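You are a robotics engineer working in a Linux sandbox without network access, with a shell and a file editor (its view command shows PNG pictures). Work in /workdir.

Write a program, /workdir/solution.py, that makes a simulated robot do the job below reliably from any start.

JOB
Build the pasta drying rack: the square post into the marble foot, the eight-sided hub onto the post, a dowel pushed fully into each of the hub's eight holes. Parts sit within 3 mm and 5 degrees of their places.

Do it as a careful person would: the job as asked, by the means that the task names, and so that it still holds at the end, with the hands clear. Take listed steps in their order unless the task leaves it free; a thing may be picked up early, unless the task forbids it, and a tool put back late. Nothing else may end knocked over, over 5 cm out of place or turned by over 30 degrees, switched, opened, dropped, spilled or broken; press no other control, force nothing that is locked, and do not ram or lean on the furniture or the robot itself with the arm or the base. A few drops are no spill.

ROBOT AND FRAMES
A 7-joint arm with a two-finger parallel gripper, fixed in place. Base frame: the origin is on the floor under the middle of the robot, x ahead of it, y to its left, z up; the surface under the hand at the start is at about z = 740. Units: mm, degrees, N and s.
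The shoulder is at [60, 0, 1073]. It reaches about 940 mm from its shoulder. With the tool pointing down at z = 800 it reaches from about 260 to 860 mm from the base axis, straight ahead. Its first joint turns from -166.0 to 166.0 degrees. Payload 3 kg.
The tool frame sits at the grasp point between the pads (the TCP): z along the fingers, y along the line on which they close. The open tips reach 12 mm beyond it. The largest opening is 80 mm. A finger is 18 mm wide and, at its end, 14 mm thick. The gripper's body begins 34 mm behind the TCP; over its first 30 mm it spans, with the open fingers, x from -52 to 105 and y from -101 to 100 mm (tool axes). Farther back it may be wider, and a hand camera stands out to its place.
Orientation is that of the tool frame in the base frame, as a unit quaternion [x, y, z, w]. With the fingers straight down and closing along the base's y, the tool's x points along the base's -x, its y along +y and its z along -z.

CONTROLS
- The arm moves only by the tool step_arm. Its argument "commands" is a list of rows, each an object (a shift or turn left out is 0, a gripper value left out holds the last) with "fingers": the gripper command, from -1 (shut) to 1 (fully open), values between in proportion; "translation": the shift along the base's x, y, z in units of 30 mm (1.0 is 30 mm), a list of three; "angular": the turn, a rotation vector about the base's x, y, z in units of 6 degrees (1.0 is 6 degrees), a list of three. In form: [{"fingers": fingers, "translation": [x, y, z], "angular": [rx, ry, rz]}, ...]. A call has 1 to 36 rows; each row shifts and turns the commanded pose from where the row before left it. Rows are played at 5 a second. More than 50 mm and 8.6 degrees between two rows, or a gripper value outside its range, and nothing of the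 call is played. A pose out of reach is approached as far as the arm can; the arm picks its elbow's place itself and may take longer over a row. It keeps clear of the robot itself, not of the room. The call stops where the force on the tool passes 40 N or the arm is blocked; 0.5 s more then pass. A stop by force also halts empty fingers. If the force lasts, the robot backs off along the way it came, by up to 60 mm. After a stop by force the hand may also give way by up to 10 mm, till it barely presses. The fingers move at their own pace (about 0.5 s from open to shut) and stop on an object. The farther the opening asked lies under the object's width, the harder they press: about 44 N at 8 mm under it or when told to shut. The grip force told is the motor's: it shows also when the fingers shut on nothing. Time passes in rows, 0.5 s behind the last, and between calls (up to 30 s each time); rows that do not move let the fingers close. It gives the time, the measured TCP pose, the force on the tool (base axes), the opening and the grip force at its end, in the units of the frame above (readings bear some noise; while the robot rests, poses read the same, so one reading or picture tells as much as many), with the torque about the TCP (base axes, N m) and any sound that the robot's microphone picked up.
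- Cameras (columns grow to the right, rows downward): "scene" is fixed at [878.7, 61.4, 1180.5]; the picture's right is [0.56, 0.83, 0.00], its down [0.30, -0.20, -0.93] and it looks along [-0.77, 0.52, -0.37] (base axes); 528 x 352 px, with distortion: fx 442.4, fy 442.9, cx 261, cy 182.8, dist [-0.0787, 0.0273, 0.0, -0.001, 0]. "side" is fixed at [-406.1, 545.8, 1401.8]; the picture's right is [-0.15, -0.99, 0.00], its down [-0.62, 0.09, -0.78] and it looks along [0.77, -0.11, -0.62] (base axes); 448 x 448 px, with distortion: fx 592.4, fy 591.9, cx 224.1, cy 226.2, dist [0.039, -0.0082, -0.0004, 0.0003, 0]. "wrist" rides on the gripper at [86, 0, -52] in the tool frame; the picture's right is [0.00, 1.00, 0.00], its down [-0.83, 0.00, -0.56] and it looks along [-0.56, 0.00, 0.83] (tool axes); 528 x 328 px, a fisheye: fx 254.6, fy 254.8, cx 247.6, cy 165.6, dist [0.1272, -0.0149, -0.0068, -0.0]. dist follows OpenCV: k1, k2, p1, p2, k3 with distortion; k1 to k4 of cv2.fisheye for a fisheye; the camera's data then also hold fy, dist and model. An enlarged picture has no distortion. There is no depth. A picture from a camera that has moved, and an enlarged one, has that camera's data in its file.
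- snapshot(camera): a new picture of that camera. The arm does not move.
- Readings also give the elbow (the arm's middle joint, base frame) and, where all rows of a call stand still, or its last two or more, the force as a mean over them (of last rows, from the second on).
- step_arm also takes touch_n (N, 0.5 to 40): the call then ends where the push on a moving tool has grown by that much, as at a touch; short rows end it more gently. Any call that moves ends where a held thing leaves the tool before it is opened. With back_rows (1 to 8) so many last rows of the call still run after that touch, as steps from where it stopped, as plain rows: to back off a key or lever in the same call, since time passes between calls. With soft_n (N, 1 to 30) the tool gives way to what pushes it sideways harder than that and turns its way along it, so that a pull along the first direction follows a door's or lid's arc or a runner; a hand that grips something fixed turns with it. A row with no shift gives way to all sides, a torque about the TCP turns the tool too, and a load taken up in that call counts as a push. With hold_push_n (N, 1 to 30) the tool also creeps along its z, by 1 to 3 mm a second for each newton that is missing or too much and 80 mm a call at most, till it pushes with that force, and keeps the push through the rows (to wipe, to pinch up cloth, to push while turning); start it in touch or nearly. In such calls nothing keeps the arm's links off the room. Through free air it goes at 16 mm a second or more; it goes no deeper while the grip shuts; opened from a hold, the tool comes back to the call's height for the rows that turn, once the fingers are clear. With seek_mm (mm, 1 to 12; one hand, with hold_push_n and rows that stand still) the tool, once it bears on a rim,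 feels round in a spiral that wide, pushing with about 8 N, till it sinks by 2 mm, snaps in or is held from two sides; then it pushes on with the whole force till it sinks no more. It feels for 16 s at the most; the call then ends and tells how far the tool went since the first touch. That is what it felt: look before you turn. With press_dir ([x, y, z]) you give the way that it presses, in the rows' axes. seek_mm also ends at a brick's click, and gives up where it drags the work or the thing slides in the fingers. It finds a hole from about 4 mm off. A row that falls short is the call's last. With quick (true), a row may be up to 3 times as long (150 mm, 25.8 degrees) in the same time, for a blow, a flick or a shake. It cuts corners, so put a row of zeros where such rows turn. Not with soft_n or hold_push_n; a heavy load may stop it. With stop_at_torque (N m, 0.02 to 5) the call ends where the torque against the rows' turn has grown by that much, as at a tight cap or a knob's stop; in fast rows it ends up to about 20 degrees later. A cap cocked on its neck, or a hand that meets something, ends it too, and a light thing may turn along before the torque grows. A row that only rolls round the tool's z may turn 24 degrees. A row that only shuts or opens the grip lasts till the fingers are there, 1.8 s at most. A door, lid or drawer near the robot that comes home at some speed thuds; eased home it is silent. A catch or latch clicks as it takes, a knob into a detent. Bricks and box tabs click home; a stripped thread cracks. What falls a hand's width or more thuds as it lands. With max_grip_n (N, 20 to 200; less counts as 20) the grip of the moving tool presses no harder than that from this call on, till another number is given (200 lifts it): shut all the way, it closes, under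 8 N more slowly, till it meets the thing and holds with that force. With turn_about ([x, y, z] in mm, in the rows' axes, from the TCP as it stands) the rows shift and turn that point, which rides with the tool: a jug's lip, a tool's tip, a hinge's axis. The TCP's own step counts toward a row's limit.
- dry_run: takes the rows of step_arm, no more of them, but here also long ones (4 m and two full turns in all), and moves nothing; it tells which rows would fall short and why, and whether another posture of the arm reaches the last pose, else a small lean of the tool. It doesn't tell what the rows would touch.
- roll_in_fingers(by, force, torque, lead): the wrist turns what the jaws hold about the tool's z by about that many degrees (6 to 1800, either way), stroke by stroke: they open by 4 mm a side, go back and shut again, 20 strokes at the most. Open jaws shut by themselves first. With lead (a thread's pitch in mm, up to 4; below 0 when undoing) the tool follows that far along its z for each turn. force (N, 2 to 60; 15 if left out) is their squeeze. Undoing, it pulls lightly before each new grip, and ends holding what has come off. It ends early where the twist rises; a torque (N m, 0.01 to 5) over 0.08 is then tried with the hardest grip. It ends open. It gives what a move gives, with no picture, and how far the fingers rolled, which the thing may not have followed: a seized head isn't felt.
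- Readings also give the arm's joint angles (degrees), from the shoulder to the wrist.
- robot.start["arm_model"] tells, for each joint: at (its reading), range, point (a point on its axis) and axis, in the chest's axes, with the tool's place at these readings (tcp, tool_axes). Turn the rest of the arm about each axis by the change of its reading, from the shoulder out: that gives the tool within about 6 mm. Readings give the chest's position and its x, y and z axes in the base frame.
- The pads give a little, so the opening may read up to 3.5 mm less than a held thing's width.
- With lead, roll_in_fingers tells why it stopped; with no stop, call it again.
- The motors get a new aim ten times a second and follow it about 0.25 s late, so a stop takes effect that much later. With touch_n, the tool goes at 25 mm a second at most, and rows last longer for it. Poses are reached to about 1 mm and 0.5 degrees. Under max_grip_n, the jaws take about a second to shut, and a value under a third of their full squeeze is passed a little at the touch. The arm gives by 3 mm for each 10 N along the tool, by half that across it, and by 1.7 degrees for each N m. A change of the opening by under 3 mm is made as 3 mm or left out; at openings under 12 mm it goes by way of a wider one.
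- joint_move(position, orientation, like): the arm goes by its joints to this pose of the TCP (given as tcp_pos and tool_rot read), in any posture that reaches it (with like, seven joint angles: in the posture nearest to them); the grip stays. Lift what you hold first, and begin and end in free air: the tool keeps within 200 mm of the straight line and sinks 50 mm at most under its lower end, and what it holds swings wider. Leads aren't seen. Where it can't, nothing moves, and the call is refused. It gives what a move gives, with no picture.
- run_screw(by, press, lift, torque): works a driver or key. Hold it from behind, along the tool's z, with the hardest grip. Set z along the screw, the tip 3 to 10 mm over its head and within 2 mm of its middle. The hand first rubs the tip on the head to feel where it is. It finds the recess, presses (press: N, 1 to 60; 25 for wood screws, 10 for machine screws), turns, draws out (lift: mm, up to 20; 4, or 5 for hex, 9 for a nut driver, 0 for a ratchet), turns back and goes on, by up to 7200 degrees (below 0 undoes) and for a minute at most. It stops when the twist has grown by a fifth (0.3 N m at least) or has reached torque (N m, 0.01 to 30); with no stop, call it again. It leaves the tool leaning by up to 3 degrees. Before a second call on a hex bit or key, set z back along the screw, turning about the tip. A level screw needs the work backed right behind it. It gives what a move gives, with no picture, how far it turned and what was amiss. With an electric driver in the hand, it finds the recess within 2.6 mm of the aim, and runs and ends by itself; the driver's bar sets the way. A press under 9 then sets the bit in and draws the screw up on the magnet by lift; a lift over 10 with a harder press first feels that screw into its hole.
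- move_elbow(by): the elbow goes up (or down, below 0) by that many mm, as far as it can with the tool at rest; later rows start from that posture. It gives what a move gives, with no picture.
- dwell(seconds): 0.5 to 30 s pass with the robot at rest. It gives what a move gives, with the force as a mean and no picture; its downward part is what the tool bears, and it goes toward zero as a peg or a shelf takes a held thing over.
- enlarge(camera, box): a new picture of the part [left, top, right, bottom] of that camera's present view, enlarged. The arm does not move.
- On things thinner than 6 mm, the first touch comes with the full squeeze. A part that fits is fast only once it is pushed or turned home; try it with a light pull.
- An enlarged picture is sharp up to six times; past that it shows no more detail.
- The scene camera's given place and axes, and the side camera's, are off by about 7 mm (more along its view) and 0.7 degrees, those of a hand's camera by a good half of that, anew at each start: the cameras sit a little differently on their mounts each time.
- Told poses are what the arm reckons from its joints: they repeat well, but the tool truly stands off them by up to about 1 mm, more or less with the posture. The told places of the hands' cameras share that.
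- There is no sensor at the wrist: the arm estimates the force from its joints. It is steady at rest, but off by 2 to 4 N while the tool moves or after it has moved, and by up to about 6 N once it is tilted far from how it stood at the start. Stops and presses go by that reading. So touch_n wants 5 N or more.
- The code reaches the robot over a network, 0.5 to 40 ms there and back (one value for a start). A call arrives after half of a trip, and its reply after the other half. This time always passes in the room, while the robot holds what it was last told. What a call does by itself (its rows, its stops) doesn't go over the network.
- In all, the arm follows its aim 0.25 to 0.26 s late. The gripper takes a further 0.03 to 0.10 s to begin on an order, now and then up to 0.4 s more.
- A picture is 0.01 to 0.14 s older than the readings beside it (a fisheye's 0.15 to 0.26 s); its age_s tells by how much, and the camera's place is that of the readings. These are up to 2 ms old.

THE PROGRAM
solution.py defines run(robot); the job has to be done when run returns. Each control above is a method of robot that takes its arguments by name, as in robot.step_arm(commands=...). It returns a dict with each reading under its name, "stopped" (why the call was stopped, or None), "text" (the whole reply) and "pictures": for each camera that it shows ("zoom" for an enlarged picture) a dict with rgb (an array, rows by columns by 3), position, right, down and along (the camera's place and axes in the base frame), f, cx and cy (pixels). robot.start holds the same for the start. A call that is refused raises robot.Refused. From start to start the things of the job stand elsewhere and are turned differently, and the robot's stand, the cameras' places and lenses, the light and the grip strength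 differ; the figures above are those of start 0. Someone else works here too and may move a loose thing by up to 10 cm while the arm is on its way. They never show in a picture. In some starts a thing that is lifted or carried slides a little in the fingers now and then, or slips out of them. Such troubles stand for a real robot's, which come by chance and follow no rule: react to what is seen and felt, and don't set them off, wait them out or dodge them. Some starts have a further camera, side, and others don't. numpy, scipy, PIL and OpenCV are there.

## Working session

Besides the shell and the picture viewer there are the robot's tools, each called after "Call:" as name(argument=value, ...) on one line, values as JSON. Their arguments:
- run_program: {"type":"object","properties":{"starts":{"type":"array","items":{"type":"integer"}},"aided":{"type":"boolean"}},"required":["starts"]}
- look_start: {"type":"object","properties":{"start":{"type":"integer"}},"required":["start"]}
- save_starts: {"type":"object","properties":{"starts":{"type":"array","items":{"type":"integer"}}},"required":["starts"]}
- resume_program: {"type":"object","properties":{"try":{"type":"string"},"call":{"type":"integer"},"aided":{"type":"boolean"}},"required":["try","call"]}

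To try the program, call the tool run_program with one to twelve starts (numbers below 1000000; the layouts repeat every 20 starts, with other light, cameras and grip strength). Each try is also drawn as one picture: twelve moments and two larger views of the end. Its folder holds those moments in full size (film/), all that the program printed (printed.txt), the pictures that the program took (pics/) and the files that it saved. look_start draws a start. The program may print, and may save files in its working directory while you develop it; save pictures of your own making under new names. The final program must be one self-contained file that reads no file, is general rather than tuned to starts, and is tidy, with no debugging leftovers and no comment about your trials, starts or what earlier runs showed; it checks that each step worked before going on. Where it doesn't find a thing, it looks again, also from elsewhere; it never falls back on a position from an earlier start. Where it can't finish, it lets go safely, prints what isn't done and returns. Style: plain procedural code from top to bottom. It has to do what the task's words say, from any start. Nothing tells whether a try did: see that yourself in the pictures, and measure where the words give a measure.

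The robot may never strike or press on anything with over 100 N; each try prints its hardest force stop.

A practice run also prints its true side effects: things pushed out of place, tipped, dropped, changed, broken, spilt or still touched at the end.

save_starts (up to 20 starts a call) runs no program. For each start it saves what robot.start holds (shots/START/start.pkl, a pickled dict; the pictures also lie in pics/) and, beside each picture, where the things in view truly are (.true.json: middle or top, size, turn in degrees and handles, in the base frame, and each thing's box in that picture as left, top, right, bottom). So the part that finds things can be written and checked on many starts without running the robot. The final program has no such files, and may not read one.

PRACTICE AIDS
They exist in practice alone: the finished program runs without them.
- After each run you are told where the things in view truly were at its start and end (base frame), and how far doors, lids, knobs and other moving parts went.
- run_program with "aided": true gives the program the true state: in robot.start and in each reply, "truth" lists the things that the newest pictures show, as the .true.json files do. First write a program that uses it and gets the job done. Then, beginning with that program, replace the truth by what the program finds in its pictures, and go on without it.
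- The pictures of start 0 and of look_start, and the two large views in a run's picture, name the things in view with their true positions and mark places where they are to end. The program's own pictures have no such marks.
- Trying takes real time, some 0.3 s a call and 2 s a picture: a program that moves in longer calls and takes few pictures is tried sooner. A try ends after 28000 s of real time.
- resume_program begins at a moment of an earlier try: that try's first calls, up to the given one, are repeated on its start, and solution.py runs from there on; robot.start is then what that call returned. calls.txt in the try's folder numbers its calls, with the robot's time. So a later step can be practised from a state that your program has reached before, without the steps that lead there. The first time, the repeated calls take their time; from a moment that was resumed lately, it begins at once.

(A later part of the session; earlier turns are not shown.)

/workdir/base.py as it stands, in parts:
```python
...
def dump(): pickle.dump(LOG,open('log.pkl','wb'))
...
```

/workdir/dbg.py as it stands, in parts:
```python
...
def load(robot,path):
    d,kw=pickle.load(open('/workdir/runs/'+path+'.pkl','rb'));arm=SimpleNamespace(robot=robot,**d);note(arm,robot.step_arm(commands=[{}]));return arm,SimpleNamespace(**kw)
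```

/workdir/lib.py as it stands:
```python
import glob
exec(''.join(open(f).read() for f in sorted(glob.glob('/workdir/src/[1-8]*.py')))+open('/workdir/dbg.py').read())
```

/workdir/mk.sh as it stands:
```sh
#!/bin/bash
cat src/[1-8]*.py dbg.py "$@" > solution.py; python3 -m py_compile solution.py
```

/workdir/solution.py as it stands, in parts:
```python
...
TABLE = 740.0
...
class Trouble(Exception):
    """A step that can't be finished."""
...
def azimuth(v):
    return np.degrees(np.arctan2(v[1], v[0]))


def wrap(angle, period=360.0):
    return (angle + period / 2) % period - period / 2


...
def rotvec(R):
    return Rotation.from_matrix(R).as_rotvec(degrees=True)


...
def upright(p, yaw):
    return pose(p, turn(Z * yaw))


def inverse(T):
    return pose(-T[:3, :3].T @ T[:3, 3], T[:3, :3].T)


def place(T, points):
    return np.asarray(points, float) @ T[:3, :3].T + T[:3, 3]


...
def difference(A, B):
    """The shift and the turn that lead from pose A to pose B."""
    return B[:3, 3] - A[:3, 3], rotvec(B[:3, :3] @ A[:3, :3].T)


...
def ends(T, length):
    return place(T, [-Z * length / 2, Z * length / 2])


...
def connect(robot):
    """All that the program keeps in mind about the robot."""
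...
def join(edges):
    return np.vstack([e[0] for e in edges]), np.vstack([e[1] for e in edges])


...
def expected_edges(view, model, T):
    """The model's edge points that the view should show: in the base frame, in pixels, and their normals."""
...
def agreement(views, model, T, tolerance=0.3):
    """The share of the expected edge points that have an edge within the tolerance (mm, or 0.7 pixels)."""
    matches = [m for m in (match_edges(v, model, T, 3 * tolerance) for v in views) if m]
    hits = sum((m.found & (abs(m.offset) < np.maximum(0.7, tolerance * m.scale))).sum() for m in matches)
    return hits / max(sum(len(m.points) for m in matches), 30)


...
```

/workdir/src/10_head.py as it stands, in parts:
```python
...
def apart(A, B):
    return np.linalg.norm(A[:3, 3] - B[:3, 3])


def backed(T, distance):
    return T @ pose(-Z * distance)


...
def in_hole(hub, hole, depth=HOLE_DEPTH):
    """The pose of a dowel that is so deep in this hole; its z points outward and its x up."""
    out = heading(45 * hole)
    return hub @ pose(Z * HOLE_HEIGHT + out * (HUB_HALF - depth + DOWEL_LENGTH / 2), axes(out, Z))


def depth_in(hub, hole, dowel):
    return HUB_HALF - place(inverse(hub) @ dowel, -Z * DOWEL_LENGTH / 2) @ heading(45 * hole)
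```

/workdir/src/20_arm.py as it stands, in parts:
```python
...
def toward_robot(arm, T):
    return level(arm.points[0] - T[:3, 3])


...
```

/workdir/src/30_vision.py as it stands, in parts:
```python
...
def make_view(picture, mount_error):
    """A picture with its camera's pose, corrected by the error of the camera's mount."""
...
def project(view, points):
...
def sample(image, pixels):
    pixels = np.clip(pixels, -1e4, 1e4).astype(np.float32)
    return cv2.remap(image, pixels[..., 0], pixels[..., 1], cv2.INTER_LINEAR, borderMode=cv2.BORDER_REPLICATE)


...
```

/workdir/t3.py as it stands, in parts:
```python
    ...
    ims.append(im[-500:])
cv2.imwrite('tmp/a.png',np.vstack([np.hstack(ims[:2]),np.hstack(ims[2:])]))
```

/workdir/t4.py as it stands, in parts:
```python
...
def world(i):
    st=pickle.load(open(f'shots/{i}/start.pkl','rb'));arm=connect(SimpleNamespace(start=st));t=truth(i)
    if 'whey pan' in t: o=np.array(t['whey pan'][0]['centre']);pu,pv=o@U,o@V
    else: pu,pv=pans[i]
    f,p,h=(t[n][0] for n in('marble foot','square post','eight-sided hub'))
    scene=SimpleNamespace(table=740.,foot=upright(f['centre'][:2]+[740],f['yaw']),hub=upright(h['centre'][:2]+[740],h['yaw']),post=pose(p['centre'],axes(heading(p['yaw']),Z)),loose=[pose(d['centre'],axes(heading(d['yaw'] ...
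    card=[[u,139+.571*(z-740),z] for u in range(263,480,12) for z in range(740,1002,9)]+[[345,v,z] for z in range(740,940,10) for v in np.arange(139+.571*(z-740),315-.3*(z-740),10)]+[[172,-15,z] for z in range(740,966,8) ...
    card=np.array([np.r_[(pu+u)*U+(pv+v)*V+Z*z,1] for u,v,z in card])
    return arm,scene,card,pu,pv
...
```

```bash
        for depth in (6, 9, 12, 15):
            plan = bar_grip(arm, scene.post, sign, lean, bar_in_hand(180 - slant, offset, depth))
            stretch = stretch_left(arm, plan.grip)
            gap = hand_clearance(plan.grip, POST.opening, None, beads, scene.table) if stretch > 1 else 0
            if gap > 0:
                astray = abs((backed(plan.grip, 100) - scene.foot)[:3, 3] @ scene.post[:3, 2])
                merit = (2 * min(gap, 6) + 0.7 * min(stretch, 15) - 0.5 * depth + 0.2 * slant - 0.03 * offset
                         - 0.35 * max(astray - 55, 0) - 15 * sum(apart(plan.grip, T) < 12 for T in scene.tried))
                plans.append((merit, (slant, offset), plan))
            if gap > 6 or stretch < -5:
                break
    for _, kind, plan in sorted(plans, key=lambda item: -item[0]):
        if kind not in standing:
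            standing[kind] = plan_standing(arm, scene, plan.held)
        if standing[kind] and can_follow(arm, scene, POST, plan):
            return plan
    raise Trouble("the post lies where the hand can't grip it")


def pick_post(arm, scene):
    for _ in range(3):
        plan = plan_post_grip(arm, scene)
        scene.post = close_in(arm, scene, POST, plan)
        if apart(scene.post, plan.bar) < 4:
            break
    scene.tried.append(plan.grip)
    grasp(arm, POST, scene.post @ inverse(plan.bar) @ plan.grip, plan.held)
    scene.post = None
    move(arm, shifted(arm.aim, Z * 40), 5, touch_n=12)
    look_at_held_bar(arm)
    rise(arm, scene, plan.inward)


def look_at_socket(arm, scene, above, joints):
    """Measures the foot with the hand turned as it will be for the post, but off to one side."""
    back = -level(above[:3, 2])
    for side, behind in product((110, -110, 80, -80), (80, 30)):
        T = shifted(above, back * behind + np.cross(Z, back) * side + Z * 20)
        gap, there = rehearse(arm, scene, straight(above, T), joints, arm.opening, arm.load)
        if gap > 10:
            travel(arm, scene, T, there)
            scene.foot = measure(arm, FOOT, scene.foot)
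            return
    raise Trouble("there is no room to look at the foot")


def stand_post(arm, scene):
    """Sets the held post into the foot."""
    plan = plan_standing(arm, scene, arm.load.held)
    if plan is None:
        raise Trouble("the post can't be stood up from this grip")
    quarter, joints = plan

    def hand_at(gap):
        return shifted(in_socket(scene.foot, quarter), Z * (SOCKET_DEPTH + gap)) @ inverse(arm.load.held)

    look_at_socket(arm, scene, hand_at(60), joints)
    move(arm, hand_at(60), 20)
    move(arm, hand_at(25), 10)
    look_at_held_bar(arm)
    if seat(arm, in_socket(scene.foot, quarter), SOCKET_DEPTH) > 18:
        move(arm, shifted(arm.aim, Z * 70), 5)
        raise Trouble("the post didn't go into the foot")
    move(arm, shifted(arm.aim, Z * 2), 2)
    set_fingers(arm, 50)
    scene.post, scene.post_stands = in_socket(scene.foot, quarter), True
    move(arm, backed(arm.aim, 70), 10)
    scene.foot = measure(arm, STAND, scene.foot)
    scene.post = in_socket(scene.foot)

E
cat > src/60_hub.py <<'E'

# ---------------------------------------------------------------- the hub

KNOB_GRIP = Z * 69.0


def look_at_held_hub(arm):
    """Measures how the hub hangs between the pads. Gives the picture."""
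    view = load_views(arm, [HUB.beads[:, :3]], 16)[0]
    T = arm.tcp @ arm.load.held
    swings = [turned(T, arm.tcp[:3, 1] * angle, arm.tcp[:3, 3]) for angle in (0, -3, 3, -6, 6, -9, 9)]
    T, _ = best_shift(view, hub_edges, swings, level_grid(6, 1.5) @ arm.tcp[:3, [0, 2, 1]].T, 1.0)
    update_load(arm, *fit([view], hub_edges, T, 3, 3, (2.0, 1.2, 0.7, 0.5, 0.3), KNOB_GRIP))
    return view


def pick_hub(arm, scene):
    """Takes the hub by its knob, with the camera low enough to see which way the square collar is turned."""
    inward = azimuth(toward_robot(arm, scene.hub))
    set_fingers(arm, HUB.opening)
    for tilt, side in product((18, 8), (0, 30, -30, 60, -60, 90, -90, 135, -135, 180)):
        grip = pose(place(scene.hub, KNOB_GRIP), hanging(inward + side, tilt))
        merit = best_posture(arm, scene, [backed(grip, 80), grip], HUB.opening, but=scene.hub)[1]
        if merit > 18 and visit(arm, scene, [backed(grip, 80)]):
            break
    else:
        raise Trouble("the hub stands where the hand can't grip it")
    hub = scene.hub = measure(arm, HUB, scene.hub)
    grip = pose(place(hub, KNOB_GRIP), grip[:3, :3])
    grasp(arm, HUB, grip, inverse(grip) @ hub)
    scene.hub = None
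    move(arm, shifted(arm.aim, Z * 70), 10)
    view = look_at_held_hub(arm)
    arm.load.held = max((arm.load.held @ upright((0, 0, 0), yaw) for yaw in (0, 45)),
                        key=lambda held: agreement([view], collar_edges, arm.tcp @ held, 0.5, 10))


def look_at_post_top(arm, scene, above, joints):
    """Measures the standing post past the held hub, from either side."""
    top, views = ends(scene.post, POST_LENGTH)[0], []
    for side in (75, -75):
        T = shifted(above, level(above[:3, 1]) * side)
        gap, there = rehearse(arm, scene, straight(above, T), joints, arm.opening, arm.load)
        if gap > 5:
            travel(arm, scene, T, there)
            views.append(close_view(arm, np.array([top, top - Z * 60]), 28))
    if not views or any(view is None for view in views):
        raise Trouble("there is no room to look at the post")
    T, _ = best_shift(views[0], post_edges, [scene.post], level_grid(9, 1.5), 1.0)
    T = along_ray(views[0], views[-1], POST, T, top, (0,)) if len(views) > 1 else T
    T, quality = fit(views, post_edges, T, 3, (1, 1, 3), pivot=-Z * POST_LENGTH / 2)
    if quality < 0.6:
        raise Trouble("the post isn't where it was")
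    scene.post = T


def mount_hub(arm, scene):
    """Sets the held hub onto the post and presses both home."""
    def hand_at(quarter, gap):
        return shifted(on_post(scene.post, quarter), Z * (HUB_SOCKET + gap)) @ inverse(arm.load.held)

    plans = [best_posture(arm, scene, [hand_at(k, 40), hand_at(k, -HUB_SOCKET)], HUB.opening) for k in range(4)]
    quarter = max(range(4), key=lambda k: plans[k][1] - 8 * hand_at(k, 0)[:3, 2] @ toward_robot(arm, scene.post))
    if plans[quarter][0] is None:
        raise Trouble("the hub can't be taken to the post in this grip")
    look_at_post_top(arm, scene, hand_at(quarter, 30), plans[quarter][0])
    move(arm, hand_at(quarter, 30), 15)
    look_at_held_hub(arm)
    if seat(arm, on_post(scene.post, quarter), HUB_SOCKET) > 8:
        move(arm, shifted(arm.aim, Z * 45), 5)
        arm.load.held = arm.load.held @ upright((0, 0, 0), 45)
        raise Trouble("the hub didn't go onto the post")
    move(arm, shifted(arm.aim, Z * 2), 2)
    scene.hub, scene.hub_on = arm.tcp @ arm.load.held, True
    set_fingers(arm, HUB.opening)
    move(arm, backed(arm.aim, 80), 10)
    scene.hub = measure(arm, HUB, scene.hub)
    if abs(scene.hub[2, 3] - scene.table - HUB_ON_POST) > 2.5:
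        press_hub(arm, scene)


def press_hub(arm, scene):
    """Takes the hub by its knob again, from just above it, and presses harder."""
    grip = pose(place(scene.hub, KNOB_GRIP), arm.aim[:3, :3])
    grasp(arm, HUB, grip, inverse(grip) @ scene.hub)
    press_down(arm, 30, 4)
    move(arm, shifted(arm.aim, Z * 4), 2)
    set_fingers(arm, HUB.opening)
    move(arm, backed(arm.aim, 80), 10)
    scene.hub = measure(arm, HUB, scene.hub)
    if scene.hub[2, 3] - scene.table - HUB_ON_POST > 3.5:
        print("The hub or the post stays a little high.")

E
cat > src/70_dowels.py <<'E'

# ---------------------------------------------------------------- the dowels

# The ways to hold a dowel, as its pitch in the hand and the length from its tip to the pads. The camera sees the
# tip best in the first; the later ones lean the wrist over the hub and so reach the far holes.
DOWEL_HOLDS = ((-8, 54), (0, 54), (8, 54), (14, 56), (20, 62), (26, 72), (30, 84))
SAG = 2.5


def dowel_in_hand(pitch, length, depth=6.0):
    return bar_in_hand(pitch, DOWEL_LENGTH / 2 - length, depth)


def plan_insertion(arm, scene, hole, held):
    """The pose from which to look at the hub before this hole is filled, its posture, and its merit."""
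    near, home = (in_hole(scene.hub, hole, depth) @ inverse(held) for depth in (-10, HOLE_DEPTH + 5))
    best = None, None, -np.inf
    if hand_clearance(home, DOWEL.opening, None, obstacles(scene), scene.table) > 3:
        for side in (58, -58):
            look = pose(place(scene.hub, Z * (HOLE_HEIGHT + 75)) + level(near[:3, 1]) * side, near[:3, :3])
            joints, merit = best_posture(arm, scene, [look, shifted(near, Z * 65), near, home], DOWEL.opening)
            if merit > best[2]:
                best = look, joints, merit
    return best


def open_holes(scene):
    """The empty holes. Those that face the loose dowels come last, since their dowels will be in the hand's way."""
    return sorted((hole for hole in range(8) if hole not in scene.filled),
                  key=lambda hole: -min([apart(in_hole(scene.hub, hole), T) for T in scene.loose] + [np.inf]))


def plan_dowel_grip(arm, scene, dowel, hold):
    """The best grip that gives this hold on the dowel, or None. The hand keeps near the foot, where it is free."""
    beads, plans = obstacles(scene, dowel), []
    for sign, lean, depth in product((1, -1), (12, 8, 4, 0, -8), (6, 8, 10)):
        plan = bar_grip(arm, dowel, sign, lean, dowel_in_hand(*hold, depth))
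        gap = hand_clearance(plan.grip, DOWEL.opening, None, beads, scene.table)
        if gap > 0.5:
            plans.append((3 * min(gap, 3) + 0.3 * lean - depth - 0.1 * apart(plan.grip, scene.foot)
                          - 8 * sum(apart(plan.grip, T) < 3 for T in scene.tried), plan))
    for _, plan in sorted(plans, key=lambda item: -item[0]):
        if can_follow(arm, scene, DOWEL, plan):
            return plan
    return None


def plan_dowel(arm, scene):
    """Chooses the next hole, the dowel for it, the farthest first, and the grip."""
    for hole in open_holes(scene):
        merits = {hold: plan_insertion(arm, scene, hole, dowel_in_hand(*hold))[2] for hold in DOWEL_HOLDS}
        holds = sorted((hold for hold in DOWEL_HOLDS if merits[hold] > -np.inf),
                       key=lambda hold: 0.2 * hold[0] - min(merits[hold], 16))
        for hold, dowel in product(holds[:3], sorted(scene.loose, key=lambda T: -distance_out(arm, T))):
            plan = plan_dowel_grip(arm, scene, dowel, hold)
            if plan:
                return hole, plan
    raise Trouble("no dowel lies where the hand can grip it")


def pick_dowel(arm, scene):
    """Picks up a dowel. Gives the hole that it is meant for."""
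    for _ in range(3):
        hole, plan = plan_dowel(arm, scene)
        dowel = close_in(arm, scene, DOWEL, plan)
        others = [T for T in scene.loose if T is not plan.bar]
        scene.loose = others + [dowel]
        if apart(dowel, plan.bar) < 4:
            break
    scene.tried.append(plan.grip)
    grasp(arm, DOWEL, dowel @ inverse(plan.bar) @ plan.grip, plan.held)
    scene.loose = others
    move(arm, shifted(arm.aim, Z * 40), 8)
    rise(arm, scene, plan.inward)
    return hole


def push_in(arm, scene, hole, limit):
    """Pushes the held dowel along the hole bit by bit, till the rack pushes back. Gives its depth then.

    The rack tips at little more than the limit (N), so the force is read at rest after each bit.
    """
    out = in_hole(scene.hub, hole)[:3, 2]
    forces = [arm.force @ out]
    while depth_in(scene.hub, hole, arm.tcp @ arm.load.held) < HOLE_DEPTH + 7 and len(forces) < 30:
        move(arm, shifted(arm.aim, -out * 2.5), 1.25)
        forces.append(arm.force @ out)
        free = np.median(forces[:-2] or forces[:1])
        if forces[-1] - free > 1.5 * limit or min(forces[-2:]) - free > limit:
            break
    return depth_in(scene.hub, hole, arm.tcp @ arm.load.held)


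def release_dowel(arm, scene, hole):
    move(arm, shifted(arm.aim, in_hole(scene.hub, hole)[:3, 2]), 1)
    scene.filled[hole] = in_hole(np.eye(4), hole)
    set_fingers(arm, DOWEL.opening + 4)
    move(arm, shifted(arm.aim, Z * 65), 12)


def insert_dowel(arm, scene, first_choice):
    """Pushes the held dowel into a hole. If it meets the rim, it aims a little higher or lower."""
    for hole in sorted(open_holes(scene), key=lambda hole: hole != first_choice):
        look, joints, _ = plan_insertion(arm, scene, hole, arm.load.held)
        if look is not None:
            break
    else:
        raise Trouble("no hole can be reached in this grip")

    def hand_at(gap, higher):
        return shifted(in_hole(scene.hub, hole, -gap), Z * higher) @ inverse(arm.load.held)

    for higher in (0.0, 1.3, -1.3, 2.6, -2.6):
        travel(arm, scene, look, joints)
        scene.hub = measure(arm, HUB, scene.hub, spokes(scene))
        move(arm, hand_at(12, 65), 20)
        move(arm, hand_at(12, higher), 5, touch_n=8)
        look_at_held_bar(arm)
        move(arm, hand_at(10, higher), 3)
        steer(arm, [hand_at(gap, higher) for gap in (8, 6, 4, 2)], 1)
        if push_in(arm, scene, hole, 3.0) > HOLE_DEPTH - 8:
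            return release_dowel(arm, scene, hole)
        move(arm, hand_at(12, higher), 3)
        move(arm, hand_at(12, 65), 15)
    raise Trouble("the dowel doesn't go into its hole")


def push_home(arm, scene, hole):
    """Takes hold of a dowel that isn't fully in its hole, and pushes it again."""
    dowel = scene.hub @ scene.filled[hole]
    set_fingers(arm, DOWEL.opening + 4)
    for hold in DOWEL_HOLDS:
        grip = dowel @ inverse(dowel_in_hand(*hold))
        path = [shifted(grip, Z * 65), grip, shifted(grip, -dowel[:3, 2] * 10)]
        joints, merit = best_posture(arm, scene, path, arm.opening, but=dowel)
        if merit > 0:
            travel(arm, scene, path[0], joints)
            grasp(arm, DOWEL, grip, dowel_in_hand(*hold))
            push_in(arm, scene, hole, 4.0)
            return release_dowel(arm, scene, hole)


def look_at_holes(arm, scene, holes):
    """Notes, from above the rack, which of these holes have a dowel, and how it sits."""
    for hole in holes:
        mouth = place(in_hole(scene.hub, hole, 0), -Z * DOWEL_LENGTH / 2)
        guess = turned(in_hole(scene.hub, hole), -in_hole(scene.hub, hole)[:3, 1] * -SAG, mouth)
        view = screened(view_of(arm, DOWEL, guess, 22), beads_at(HUB, scene.hub))
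        scene.filled.pop(hole, None)
        if view is not None:
            swings = [turned(guess, Z * angle, mouth) for angle in np.arange(-4, 4.1, 0.5)]
            T, _ = best_shift(view, dowel_edges, swings, np.zeros((1, 3)), 1.0)
            T, quality = fit_bar([view], DOWEL, T, (0.02, 0.5, 4), (2, 0.02, 0.01), inverse(T)[:3] @ np.r_[mouth, 1])
            if quality > 0.5 and distance_to_segment(mouth, *ends(T, DOWEL_LENGTH)) < 3:
                scene.filled[hole] = inverse(scene.hub) @ T


def inspect_rack(arm, scene, holes):
    """Looks down on the rack, to see where it stands now and how these holes are filled."""
    for _ in lookouts(arm, scene, scene.hub[:3, 3], scene.hub[2, 3]):
        scene.hub = measure(arm, HUB, scene.hub, spokes(scene))
        return look_at_holes(arm, scene, holes)
    raise Trouble("the rack can't be seen from above")


def short_holes(scene):
    """The holes whose dowels aren't fully in."""
    return [hole for hole, T in scene.filled.items() if depth_in(np.eye(4), hole, T) < HOLE_DEPTH - 1.6]

E
cat > src/80_run.py <<'E'

# ---------------------------------------------------------------- the job

def first_guess(robot):
    """Where the work is likely to be: where the room's camera looks."""
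    camera = robot.start["pictures"]["scene"]
    eye, along = np.array(camera["position"]), np.array(camera["along"])
    return eye + along * np.clip((TABLE + 120 - eye[2]) / min(along[2], -0.1), 300, 1500)


def survey(arm, scene):
    """Finds where the parts are and how far the rack is built."""
    spot = first_guess(arm.robot) if scene.foot is None else scene.foot[:3, 3]
    holds = arm.load.part if arm.load else None
    if scene.hub_on:
        found = search(arm, scene, HUB, spot, scene.table + HUB_ON_POST, 1, [scene.hub])
        scene.hub_on, scene.filled = bool(found), {}
        if found:
            scene.hub = found[0]
            scene.foot = upright(np.r_[scene.hub[:2, 3], scene.table], azimuth(scene.hub[:3, 0]))
            look_at_holes(arm, scene, range(8))
    if scene.post_stands and not scene.hub_on:
        found = search(arm, scene, STAND, spot, scene.table, 1, [scene.foot])
        scene.post_stands, scene.foot = bool(found), (found + [scene.foot])[0]
    if scene.post_stands:
        scene.post = in_socket(scene.foot)
    else:
        scene.foot = find(arm, scene, FOOT, spot, scene.foot)
        if not arm.calibrated:
            calibrate(arm, scene)
        scene.post = None if holds is POST else find(arm, scene, POST, scene.foot[:3, 3], scene.post)
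    if not scene.hub_on and holds is not HUB:
        scene.hub = find(arm, scene, HUB, scene.foot[:3, 3], scene.hub)
    missing = 8 - len(scene.filled) - (holds is DOWEL)
    if missing and not holds:
        scene.loose = search(arm, scene, DOWEL, scene.foot[:3, 3], scene.table, missing, scene.loose)


def build(arm, scene):
    """Goes on with the job from where it stands."""
    if not scene.post_stands:
        if not arm.load:
            pick_post(arm, scene)
        stand_post(arm, scene)
    if not scene.hub_on:
        if not arm.load:
            pick_hub(arm, scene)
        mount_hub(arm, scene)
    while len(scene.filled) < 8:
        if not arm.load and not scene.loose:
            raise Trouble("a dowel is missing")
        before = set(scene.filled)
        insert_dowel(arm, scene, None if arm.load else pick_dowel(arm, scene))
        inspect_rack(arm, scene, set(scene.filled) - before)
        if len(scene.filled) == len(before):
            raise Trouble("the dowel didn't stay in its hole")
    for pushes_left in (2, 1, 0):
        inspect_rack(arm, scene, range(8))
        if len(scene.filled) < 8:
            raise Trouble("a dowel is out of its hole")
        if not short_holes(scene) or not pushes_left:
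            return
        for hole in short_holes(scene):
            push_home(arm, scene, hole)


def let_go(arm, scene):
    """Lays down what the hand holds and takes the hand clear."""
    try:
        if arm.load:
            put_back(arm, scene)
        rise(arm, scene)
    except Trouble as trouble:
        print(f"Couldn't get clear: {trouble}.")


def run(robot):
    arm = connect(robot)
    scene = SimpleNamespace(table=TABLE, foot=None, post=None, hub=None, loose=[], filled={}, tried=[],
                            post_stands=False, hub_on=False)
    for _ in range(12):
        try:
            survey(arm, scene)
            build(arm, scene)
            break
        except Trouble as trouble:
            print(f"Trouble: {trouble}.")
        if arm.load:
            arm.load.failures += 1
            if arm.load.failures > 2:
                let_go(arm, scene)
    let_go(arm, scene)

    undone = [text for text, left in (
        ("the post isn't in the foot", not scene.post_stands), ("the hub isn't on the post", not scene.hub_on),
        (f"{8 - len(scene.filled)} holes have no dowel", len(scene.filled) < 8),
        (f"{len(short_holes(scene))} dowels may not be fully in", short_holes(scene))) if left]
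    print("Not done: " + "; ".join(undone) + "." if undone else "The rack is built.")
E
sed -i 's/mount_error=np.eye(4), load=None)/mount_error=np.eye(4), calibrated=False, load=None)/' src/20_arm.py
cat > t7.py <<'E'
from t4 import *
import multiprocessing as mp
def one(i):
    arm,scene,card,pu,pv=world(i);t0=time.time();scene.filled={};scene.tried=[]
    try: p=plan_post_grip(arm,scene)
    except Trouble as e: return '%d %s'%(i,e)
    dt=time.time()-t0
    corners,_,gap=way_up(arm,scene,p.path[0],p.joints,40,None,p.inward)
    g1=cardgap(arm,scene,card,straight(p.path[0],p.path[1],10)+straight(p.path[1],p.path[2],10),p.joints,40)
    g0=cardgap(arm,scene,card,straight(p.path[0],corners[0],20)+straight(*corners,20),p.joints,40)
    own=hand_clearance(p.grip,40,None,obstacles(scene,scene.post),740)
    scene.post=None;load=SimpleNamespace(part=POST,held=p.held);grip=p.grip;held=p.held
    L=shifted(grip,Z*40);c2,_,gap2=way_up(arm,scene,L,p.joints,24,load,p.inward)
    g2=cardgap(arm,scene,card,straight(grip,L,10)+straight(L,c2[0],10)+straight(*c2,20),p.joints,24,load)
    k,q=plan_standing(arm,scene,held);low=in_socket(scene.foot,k)@inverse(held)
    return ' '.join(map(str,(i,'lean %.0f tilt %.0f len %.0f depth %.0f'%(np.degrees(np.arcsin(abs(grip[2,1]))),np.degrees(np.arcsin(held[2,2])),120-inverse(held)[2,3],place(held,Z*inverse(held)[2,3])[2]),'tail %+d'%np.sign(grip[:3,0]@V),'v %.0f'%(grip[:3,3]@V-pv),'stretch %.0f'%stretch_left(arm,grip),'own %.1f up %.0f %.0f card'%(own,gap,gap2),g0,g1,g2,'stand',q.round(),'dir %.0f'%wrap(azimuth(low[:3,2])-azimuth(-toward_robot(arm,low))),cardgap(arm,scene,card,[shifted(low,Z*z) for z in range(0,300,30)],q,24),'%.1fs'%dt)))
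if __name__=='__main__':
    with mp.Pool(2) as p:
        for s in p.map(one,range(20)): print(s)
E
time python3 t7.py
```

```text
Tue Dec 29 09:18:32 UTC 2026
0 lean 0 tilt 20 len 138 depth 8 tail +1 v 306 stretch 14 own 6.1 up 55 36 card 67 9 -1 stand [  81.   12.   -3.  127. -132.   36.  -31.] dir -24 211 1.0s
1 lean 12 tilt 0 len 150 depth 15 tail -1 v 355 stretch 17 own 7.5 up 44 24 card 88 33 26 stand [21. 44. 21. 89. 75. 85. 50.] dir 78 76 0.7s
2 lean 0 tilt 20 len 123 depth 8 tail -1 v 381 stretch 13 own 6.1 up 29 24 card 79 -1 1 stand [  82.   21.   -4.  117. -115.   42.  -40.] dir -35 209 0.7s
3 lean 6 tilt 10 len 137 depth 12 tail +1 v 392 stretch 20 own 6.9 up 44 31 card -999 67 58 stand [  83.   17.   -1.  125. -121.   56.  -33.] dir -37 259 1.3s
4 lean 0 tilt 20 len 198 depth 8 tail +1 v 369 stretch 41 own 6.1 up 53 25 card 98 67 10 stand [  66.    7.    2.  122. -156.   20.  -20.] dir -9 177 0.9s
5 lean 3 tilt 10 len 122 depth 9 tail -1 v 399 stretch 16 own 5.7 up 38 34 card 95 27 30 stand [  83.   18.   -4.  125. -134.   50.  -25.] dir -28 244 0.7s
6 lean 0 tilt 0 len 120 depth 6 tail +1 v 332 stretch 18 own 6.0 up 47 40 card 56 -6 -6 stand [ 22.  33.  21. 112.  83.  81.  38.] dir 70 112 0.8s
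7 lean 6 tilt 20 len 124 depth 11 tail +1 v 308 stretch 19 own 5.4 up 54 25 card 85 28 19 stand [  76.   18.   -4.  120. -125.   38.  -35.] dir -29 202 0.9s
8 lean 0 tilt 20 len 138 depth 8 tail +1 v 283 stretch 124 own 6.1 up 56 22 card 60 0 -1 stand [ 30.  18.  13. 119.  67.  79.  44.] dir 81 60 0.9s
9 lean 15 tilt 0 len 150 depth 15 tail -1 v 273 stretch 6 own 6.1 up 56 29 card 46 -1 -1 stand [  72.   22.   -4.  120. -150.   54.  -17.] dir -19 191 0.4s
10 lean 0 tilt 20 len 123 depth 8 tail +1 v 338 stretch 28 own 6.1 up 31 26 card 95 34 25 stand [  71.   10.   -1.  132. -135.   38.  -28.] dir -23 186 0.9s
11 lean 0 tilt 20 len 123 depth 8 tail +1 v 359 stretch 39 own 6.1 up 45 42 card 89 53 42 stand [ 45.  16.  17. 126.  83.  64.  42.] dir 63 107 0.8s
12 lean 9 tilt 0 len 120 depth 12 tail +1 v 396 stretch 17 own 6.7 up 32 22 card 115 49 45 stand [ 60.  29.   0. 115. 117.  71.  32.] dir 45 122 0.9s
13 lean 15 tilt 0 len 120 depth 15 tail +1 v 369 stretch 5 own 1.2 up 36 25 card 95 36 27 stand [29. 51. 22. 82. 73. 84. 51.] dir 78 70 0.5s
14 lean 9 tilt 20 len 140 depth 13 tail +1 v 304 stretch 22 own 6.4 up 51 21 card 82 26 9 stand [  77.   17.   -4.  119. -122.   37.  -38.] dir -29 194 0.8s
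15 lean 18 tilt 0 len 195 depth 15 tail -1 v 317 stretch 11 own 4.3 up 54 29 card 75 25 23 stand [  72.   19.   -2.  116. -159.   47.  -15.] dir -13 210 0.4s
16 lean 0 tilt 20 len 123 depth 8 tail +1 v 326 stretch 35 own 6.1 up 56 31 card 86 30 16 stand [ 41.  31.  15. 103.  62.  80.  48.] dir 84 71 0.9s
17 lean 0 tilt 10 len 122 depth 9 tail -1 v 343 stretch 27 own 7.5 up 48 27 card 61 -11 -10 stand [ 29.  24.  20. 119.  85.  71.  39.] dir 65 139 0.8s
18 lean 12 tilt 0 len 135 depth 15 tail +1 v 307 stretch 4 own 7.1 up 48 16 card 75 24 21 stand [51. 42. -0. 92. 97. 83. 46.] dir 64 73 0.6s
19 lean 12 tilt 0 len 165 depth 15 tail +1 v 369 stretch 13 own 6.9 up 47 23 card 96 33 25 stand [24. 40. 22. 93. 79. 81. 49.] dir 73 84 0.7sbash: git: command not found
bash: git: command not found

real	0m15.987s
user	0m25.639s
sys	0m0.340s
```

```bash
cd /workdir; cat > t6.py <<'E'
from t4 import *
ims=[]
for i in (0,4,8,9,10,14,18,19):
    arm,scene,card,pu,pv=world(i)
    st=pickle.load(open(f'shots/{i}/start.pkl','rb'));v=make_view(st['pictures']['wrist'],np.eye(4))
    u,w=np.meshgrid(np.arange(-150,400,1.4),np.arange(450,-150,-1.4))
    P=(pu+u)[...,None]*U+(pv+w)[...,None]*V+Z*745
    im=sample(v.rgb,project(v,P)).astype(np.uint8)[...,::-1].copy()
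    for k in range(-100,450,50):
        c=(0,255,0) if k==0 else (0,140,0)
        cv2.line(im,(int((k+150)/1.4),0),(int((k+150)/1.4),999),c,1);cv2.line(im,(0,int((450-k)/1.4)),(999,int((450-k)/1.4)),c,1)
    cv2.putText(im,str(i),(5,20),0,.7,(0,0,255),2);ims.append(im)
cv2.imwrite('tmp/a.png',np.vstack([np.hstack(ims[:4]),np.hstack(ims[4:])]))
E
python3 t6.py
```

```text
(no output)
```

View /workdir/tmp/a.png

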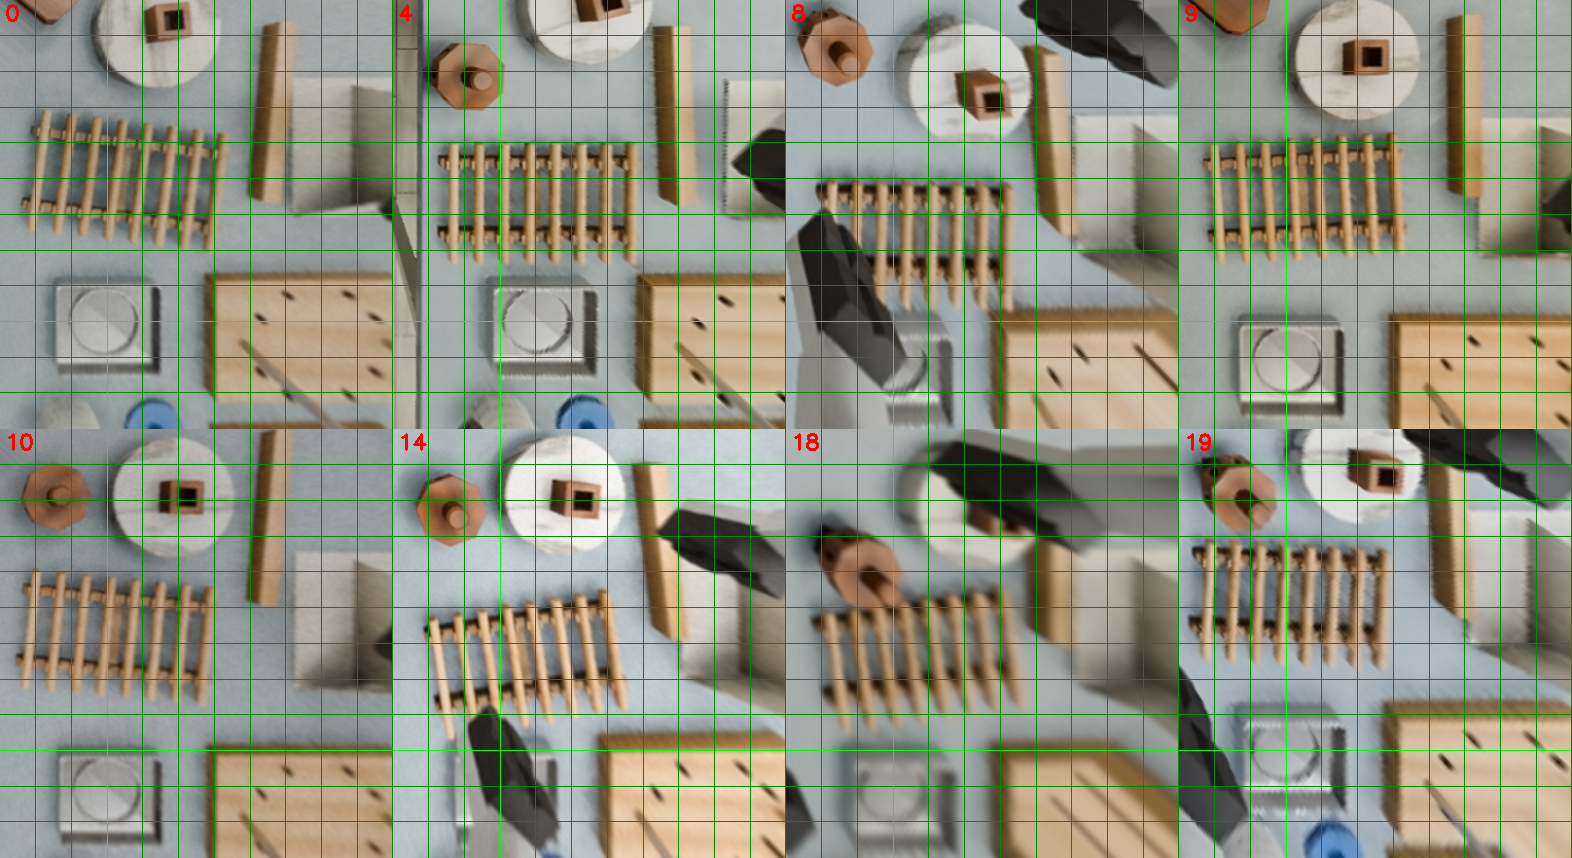

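```bash
cd /workdir; sed -i 's/^pans=.*/pans={4:(590,-230),8:(490,-285),9:(638,-235),10:(540,-235),14:(590,-185),18:(635,-188),19:(637,-280)}/' t4.py
python3 - <<'E'
def sub(path,a,b):
    s=open(path).read(); assert s.count(a)==1,(path,a,s.count(a)); open(path,'w').write(s.replace(a,b))
sub('src/50_post.py','''                astray = abs((backed(plan.grip, 100) - scene.foot)[:3, 3] @ scene.post[:3, 2])
                merit = (2 * min(gap, 6) + 0.7 * min(stretch, 15) - 0.5 * depth + 0.2 * slant - 0.03 * offset
                         - 0.35 * max(astray - 55, 0) - 15 * sum(apart(plan.grip, T) < 12 for T in scene.tried))
''','''                astray = abs((backed(plan.grip, 120) - scene.foot)[:3, 3] @ scene.post[:3, 2])
                merit = (2 * min(gap, 6) + 0.7 * min(stretch, 15) + 0.8 * min(lean, 9) + 0.2 * slant - 0.03 * offset
                         - 0.06 * depth ** 2 - 0.003 * max(astray - 40, 0) ** 2
                         - 15 * sum(apart(plan.grip, T) < 12 for T in scene.tried))
''')
E
time python3 t7.py
```

```text
0 lean 6 tilt 20 len 139 depth 11 tail +1 v 307 stretch 32 own 5.4 up 54 36 card 74 16 7 stand [  81.   11.   -3.  127. -132.   36.  -31.] dir -25 213 0.8s
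1 lean 12 tilt 0 len 150 depth 12 tail -1 v 355 stretch 16 own 4.5 up 42 24 card 89 33 26 stand [21. 44. 21. 89. 76. 84. 50.] dir 77 77 0.6s
2 lean 6 tilt 0 len 135 depth 9 tail -1 v 369 stretch 16 own 5.5 up 30 24 card 102 36 32 stand [ 56.  31.   0. 110. 105.  78.  38.] dir 56 103 0.6s
3 lean 9 tilt 10 len 137 depth 12 tail +1 v 392 stretch 29 own 5.1 up 42 31 card 132 71 61 stand [  83.   17.   -1.  125. -121.   56.  -33.] dir -37 259 0.8s
4 lean 0 tilt 20 len 198 depth 8 tail +1 v 369 stretch 41 own 6.1 up 53 25 card 143 82 58 stand [  66.    7.    2.  122. -156.   20.  -20.] dir -9 225 0.8s
5 lean 6 tilt 0 len 120 depth 9 tail +1 v 400 stretch 17 own 5.5 up 33 34 card 114 48 45 stand [  86.   21.   -5.  127. -138.   64.  -19.] dir -28 245 0.7s
6 lean 3 tilt 10 len 122 depth 9 tail +1 v 334 stretch 20 own 5.7 up 43 40 card 73 7 1 stand [ 25.  28.  19. 113.  79.  75.  42.] dir 71 112 0.7s
7 lean 6 tilt 20 len 124 depth 11 tail +1 v 308 stretch 19 own 5.4 up 54 25 card 85 28 19 stand [  76.   18.   -4.  120. -125.   38.  -35.] dir -29 202 0.7s
8 lean 0 tilt 20 len 138 depth 8 tail +1 v 338 stretch 124 own 6.1 up 56 22 card 91 45 31 stand [ 30.  18.  13. 119.  67.  79.  44.] dir 81 68 0.8s
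9 lean 15 tilt 0 len 150 depth 15 tail -1 v 328 stretch 6 own 6.1 up 56 29 card 65 12 5 stand [  72.   22.   -4.  120. -150.   54.  -17.] dir -19 210 0.4s
10 lean 0 tilt 20 len 123 depth 8 tail +1 v 393 stretch 28 own 6.1 up 31 26 card 123 80 73 stand [  71.   10.   -1.  132. -135.   38.  -28.] dir -23 206 0.8s
11 lean 0 tilt 20 len 123 depth 8 tail +1 v 359 stretch 39 own 6.1 up 45 42 card 89 53 42 stand [ 45.  16.  17. 126.  83.  64.  42.] dir 63 107 0.8s
12 lean 9 tilt 0 len 120 depth 12 tail +1 v 396 stretch 17 own 6.7 up 32 22 card 115 49 45 stand [ 60.  29.   0. 115. 117.  71.  32.] dir 45 122 0.7s
13 lean 15 tilt 0 len 135 depth 15 tail -1 v 354 stretch 7 own 2.1 up 46 25 card 85 29 20 stand [29. 49. 22. 83. 73. 84. 52.] dir 78 70 0.4s
14 lean 6 tilt 20 len 124 depth 11 tail +1 v 344 stretch 14 own 5.4 up 53 21 card 103 49 35 stand [  77.   19.   -4.  119. -124.   38.  -36.] dir -29 212 0.7s
15 lean 18 tilt 0 len 195 depth 15 tail -1 v 317 stretch 11 own 4.3 up 54 29 card 75 25 23 stand [  72.   19.   -2.  116. -159.   47.  -15.] dir -13 210 0.3s
16 lean 0 tilt 20 len 123 depth 8 tail +1 v 326 stretch 35 own 6.1 up 56 31 card 86 30 16 stand [ 41.  31.  15. 103.  62.  80.  48.] dir 84 71 0.8s
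17 lean 6 tilt 0 len 120 depth 9 tail +1 v 344 stretch 36 own 5.5 up 42 27 card 82 27 23 stand [ 26.  29.  21. 118.  89.  79.  34.] dir 65 139 0.7s
18 lean 12 tilt 0 len 135 depth 12 tail +1 v 365 stretch 3 own 4.1 up 46 16 card 99 37 29 stand [51. 42. -0. 92. 98. 82. 46.] dir 64 76 0.5s
19 lean 12 tilt 0 len 165 depth 12 tail +1 v 369 stretch 12 own 4.1 up 45 23 card 94 30 23 stand [  68.   19.   -4.  121. -151.   53.  -17.] dir -18 206 0.6s
real	0m13.107s
user	0m23.528s
sys	0m0.108s
```

```bash
cd /workdir; cat > dbg.py <<'E'

# ======== DEBUG HARNESS (not part of the final program)
import pickle, os, time, traceback, functools
np.set_printoptions(precision=2,suppress=True,linewidth=200)
D=SimpleNamespace(n=0,pic=0,t=0,last=None,truth=[],arm=None,scene=None,log=None,draw=True,text='')
def log(*a):
    if D.log is None: D.log=open('log.txt','w')
    print('[%d %.0fs]'%(D.n,D.t),*a,file=D.log,flush=True)
def draw(view,items,name):
    im=view.rgb.astype(np.uint8)[...,::-1].copy()
    for model,T in items:
        for u in expected_edges(view,model,T)[1]: cv2.circle(im,tuple(np.round(u*8).astype(int)),8,(0,255,0),-1,cv2.LINE_AA,3)
    D.pic+=1;cv2.imwrite('d%03d_%s.jpg'%(D.pic,name),im);return 'd%03d'%D.pic
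def show(T): return 'None' if T is None else '%s z%s x%.1f'%(T[:3,3].round(1),T[:3,2].round(3).tolist(),azimuth(T[:3,0]))
class Proxy:
    def __init__(s,r): s.r=r;s.start=r.start;s.Refused=r.Refused
    def __getattr__(s,name):
        def call(**k):
            D.n+=1;rep=getattr(s.r,name)(**k);D.t=rep.get('t',D.t);D.text=rep.get('text','')
            if rep.get('truth'): D.truth=rep['truth']
            if rep.get('stopped'): log('   STOPPED',name,{a:b for a,b in k.items() if a!='commands'},rep['stopped'],'F',rep.get('wrist_force'),'tcp',rep.get('tcp_pos'))
            for l in D.text.split('\n'):
                if 'sound' in l.lower() or 'heard' in l.lower(): log('   ',l)
            if name=='joint_move': log('   jump',np.round(k['position']),'like',np.round(k['like']),'got',np.round(rep['joint angles']))
            return rep
        return call
def true_near(p):
    if not D.truth: return ''
    t=min(D.truth,key=lambda t:np.linalg.norm(np.array(t['centre'])-p));return 'TRUE %s %s yaw %s tilt %s'%(t['name'][-5:],t['centre'],t['yaw'],t['tilt'])
def save_state(name):
    a={k:v for k,v in vars(D.arm).items() if k!='robot'}
    if a['load']: a['load']=SimpleNamespace(**{**vars(a['load']),'part':a['load'].part.name})
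    pickle.dump((a,D.scene),open('state_%04d_%s.pkl'%(D.n,name),'wb'))
def wrap_fn(name,after=None,before=None):
    f=globals()[name]
    @functools.wraps(f)
    def g(*a,**k):
        if before: before(*a,**k)
        r=f(*a,**k)
        if after: after(r,*a,**k)
        return r
    globals()[name]=g
def drawn(tag):
    views,model,T,q=D.last
    return 'q %.2f '%q+(' '.join(draw(v,[(model,T)],tag) for v in views) if D.draw else '')
def install():
    def a_fit(r,views,model,*a,**k): D.last=(views,model,r[0],r[1])
    wrap_fn('fit',a_fit)
    wrap_fn('locate',lambda r,view,part,guess,slack:view is not None and log('  locate',part.name,show(r),'' if r is None else 'moved %s'%(r-guess)[:3,3].round(1),drawn(part.name[:4]),true_near(D.last[2][:3,3])))
    wrap_fn('close_in',lambda r,arm,scene,part,plan:log('  close_in',show(r),'moved',(r-plan.bar)[:3,3].round(1),drawn('close'),true_near(r[:3,3])),
            lambda arm,scene,part,plan:log('  plan grip',show(plan.grip),'held',show(plan.held),'q',plan.joints.round(),'merit %.0f'%plan.merit))
    def b_load(arm,T,q):
        h=inverse(arm.tcp)@T;o=arm.load.held;L={'post':120,'dowel':-80,'hub':0}[arm.load.part.name]
        log('  in hand',arm.load.part.name,'tip',place(h,Z*L).round(2),'change',(place(h,Z*L)-place(o,Z*L)).round(2),'turn',difference(o,h)[1].round(2),'op',arm.opening,drawn('held'))
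    wrap_fn('update_load',None,b_load)
    wrap_fn('grasp',lambda r,arm,part,grip,held:log('  grasped',part.name,'miss',*difference(grip,arm.tcp),'op',arm.opening,'F',arm.force,'q',arm.joints.round()))
    wrap_fn('solve_mount',lambda r,*a:log('  mount',r[0][:3,3],rotvec(r[0][:3,:3]),'foot',show(r[1]),'misfit %.2f'%r[2],true_near(r[1][:3,3])))
    wrap_fn('seat',lambda r,arm,*a:log('  seat left %.1f'%r,'F',arm.force))
    wrap_fn('press_down',lambda r,arm,*a,**k:log('  pressed',a,k,arm.tcp[:3,3],arm.force))
    wrap_fn('look_at_post_top',lambda r,arm,scene,*a:log('  post top',ends(scene.post,240)[0],show(scene.post),drawn('top'),true_near(scene.post[:3,3])))
    wrap_fn('pick_hub',lambda r,arm,scene:log('  collar',[round(agreement(D.last[0],collar_edges,arm.tcp@arm.load.held@upright((0,0,0),y),.5,10),2) for y in(0,45)],draw(D.last[0][0],[(collar_edges,arm.tcp@arm.load.held)],'collar')))
    def a_move(r,arm,T,*a,**k):
        if getattr(D,'push',None) is not None:
            out,hub,hole=D.push;D.trace.append('%.0f:%.1f'%(depth_in(hub,hole,arm.tcp@arm.load.held),arm.force@out-D.f0))
    wrap_fn('move',a_move)
    def b_push(arm,scene,hole,limit):
        H=in_hole(scene.hub,hole,0);D.push=(H[:3,2],scene.hub,hole);D.trace=[];D.f0=arm.force@H[:3,2];D.tip=place(inverse(H)@arm.tcp@arm.load.held,-Z*80)+Z*80
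    def a_push(r,arm,scene,hole,limit):
        D.push=None;log('  PUSH hole',hole,'dir %.0f'%wrap(azimuth(in_hole(scene.hub,hole)[:3,2])-azimuth(-toward_robot(arm,scene.hub))),'from',D.tip.round(1),'f0 %.1f'%D.f0,' '.join(D.trace),'-> %.1f'%r,'q',arm.joints.round())
    wrap_fn('push_in',a_push,b_push)
    def a_bar(r,views,part,T,ssd,*a,**k):
        if np.ndim(ssd) and ssd[0]==0.02: log('   spoke',show(r[0]),'%.2f'%r[1],drawn('spoke'),true_near(r[0][:3,3]))
    wrap_fn('fit_bar',a_bar)
    wrap_fn('look_at_holes',lambda r,arm,scene,holes:log('  holes',{h:round(depth_in(np.eye(4),h,T),1) for h,T in scene.filled.items()}))
    for name in('survey','pick_post','stand_post','pick_hub','mount_hub','pick_dowel','insert_dowel','inspect_rack','push_home','let_go'):
        def b(arm,scene,*a,name=name):
            D.arm,D.scene=arm,scene;log('==',name,*a,'cpu %.0f'%time.process_time());save_state(name)
        wrap_fn(name,None,b)
    def init(self,*a): Exception.__init__(self,*a);log('!! TROUBLE',*a,[f.name for f in traceback.extract_stack()[-9:-1] if f.name!='g'])
    Trouble.__init__=init
def restore(robot,path):
    a,scene=pickle.load(open(path,'rb'));arm=SimpleNamespace(robot=robot,**a)
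    if arm.load: arm.load.part={p.name:p for p in(POST,HUB,DOWEL)}[arm.load.part]
    return arm,scene
real_run=run
def run(robot):
    install();robot=Proxy(robot)
    path=open('/workdir/resume.txt').read().strip() if os.path.exists('/workdir/resume.txt') else ''
    if path:
        arm,scene=restore(robot,'/workdir/runs/'+path);D.n=int(path.split('state_')[1][:4])
        if 'EXPERIMENT' in globals(): return EXPERIMENT(arm,scene)
        return finish(arm,scene,'survey' in path)
    real_run(robot)
E
python3 - <<'E'
def sub(path,a,b):
    s=open(path).read(); assert s.count(a)==1,(path,a,s.count(a)); open(path,'w').write(s.replace(a,b))
sub('src/80_run.py','''def run(robot):
    arm = connect(robot)
    scene = SimpleNamespace(table=TABLE, foot=None, post=None, hub=None, loose=[], filled={}, tried=[],
                            post_stands=False, hub_on=False)
    for _ in range(12):''','''def run(robot):
    arm = connect(robot)
    scene = SimpleNamespace(table=TABLE, foot=None, post=None, hub=None, loose=[], filled={}, tried=[],
                            post_stands=False, hub_on=False)
    for _ in range(12):''')
sub('dbg.py','''        return finish(arm,scene,'survey' in path)
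''','''        g=globals();skip=['survey' not in path];real_survey=g['survey'];real_ns=SimpleNamespace
        g['connect']=lambda robot:arm
        def first_survey(a,s):
            if D.__dict__.setdefault('fresh',True): D.fresh=False;vars(s).update(vars(scene))
            if skip[0]: skip[0]=False
            else: real_survey(a,s)
        g['survey']=first_survey
''')
E
rm -f resume.txt; ./mk.sh; wc -l solution.py
```

```text
1698 solution.py
```

Call:
run_program(starts=[0], aided=true)

```text
start 0: the program ran to its end; ended at 189 s after 313 calls; force stops 0; side effects: none; picture: runs/014_start0/film.png
truly, at the start (base frame, mm): marble foot middle [235.0, 616.0, 767.0], turned -130.0 degrees; square post middle [430.0, 653.0, 752.0], turned -49.0 degrees; eight-sided hub middle [97.0, 537.0, 779.0], turned 43.0 degrees; dowel middle [259.0, 375.0, 758.0], turned 38.0 degrees; dowel middle [286.0, 395.0, 758.0], turned 38.0 degrees; dowel middle [313.0, 416.0, 758.0], turned 38.0 degrees; dowel middle [340.0, 437.0, 758.0], turned 38.0 degrees; dowel middle [367.0, 458.0, 758.0], turned 38.0 degrees; dowel middle [394.0, 479.0, 758.0], turned 38.0 degrees; dowel middle [421.0, 499.0, 758.0], turned 38.0 degrees; dowel middle [448.0, 520.0, 758.0], turned 38.0 degrees; dowel rest middle [354.0, 448.0, 749.0], turned -52.0 degrees; whey pan middle [474.0, 290.0, 751.0], turned 45.0 degrees
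truly, at the end (base frame, mm): marble foot middle [235.0, 616.0, 767.0], turned -130.0 degrees; square post middle [430.0, 653.0, 752.0], turned -49.0 degrees; eight-sided hub middle [97.0, 537.0, 779.0], turned 43.0 degrees; dowel middle [259.0, 375.0, 758.0], turned 38.0 degrees; dowel middle [286.0, 395.0, 758.0], turned 38.0 degrees; dowel middle [313.0, 416.0, 758.0], turned 38.0 degrees; dowel middle [340.0, 437.0, 758.0], turned 38.0 degrees; dowel middle [367.0, 458.0, 758.0], turned 38.0 degrees; dowel middle [394.0, 479.0, 758.0], turned 38.0 degrees; dowel middle [421.0, 499.0, 758.0], turned 38.0 degrees; dowel middle [448.0, 520.0, 758.0], turned 38.0 degrees; dowel rest middle [354.0, 448.0, 749.0], turned -52.0 degrees
truly, parts that move: brown mailer right inner wall turns from 90 (shut) to 0 (open) degrees: 0 at the start, 0 to 0 on the way, 0 at the end; brown mailer right wall top turns from 90 (shut) to 0 (open) degrees: 0 at the start, 0 to 0 on the way, 0 at the end; brown mailer right outer wall turns from 90 (shut) to 0 (open) degrees: -0 at the start, -0 to -0 on the way, -0 at the end; brown mailer right back ear turns from 90 (shut) to 0 (open) degrees: 0 at the start, 0 to 0 on the way, 0 at the end
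Trouble: the arm can't swing there (it found no way there; nothing moved).
Trouble: the arm can't swing there (it found no way there; nothing moved).
Trouble: the arm can't swing there (it found no way there; nothing moved).
Trouble: the arm can't swing there (it found no way there; nothing moved).
Trouble: the arm can't swing there (it found no way there; nothing moved).
Trouble: the arm can't swing there (it found no way there; nothing moved).
Trouble: the arm can't swing there (it found no way there; nothing moved).
Trouble: the arm can't swing there (it found no way there; nothing moved).
Trouble: the arm can't swing there (it found no way there; nothing moved).
Trouble: the arm can't swing there (it found no way there; nothing moved).
Trouble: the arm can't swing there (it found no way there; nothing moved).
Trouble: the arm can't swing there (it found no way there; nothing moved).
Not done: the post isn't in the foot; the hub isn't on the post; 8 holes have no dowel.
```

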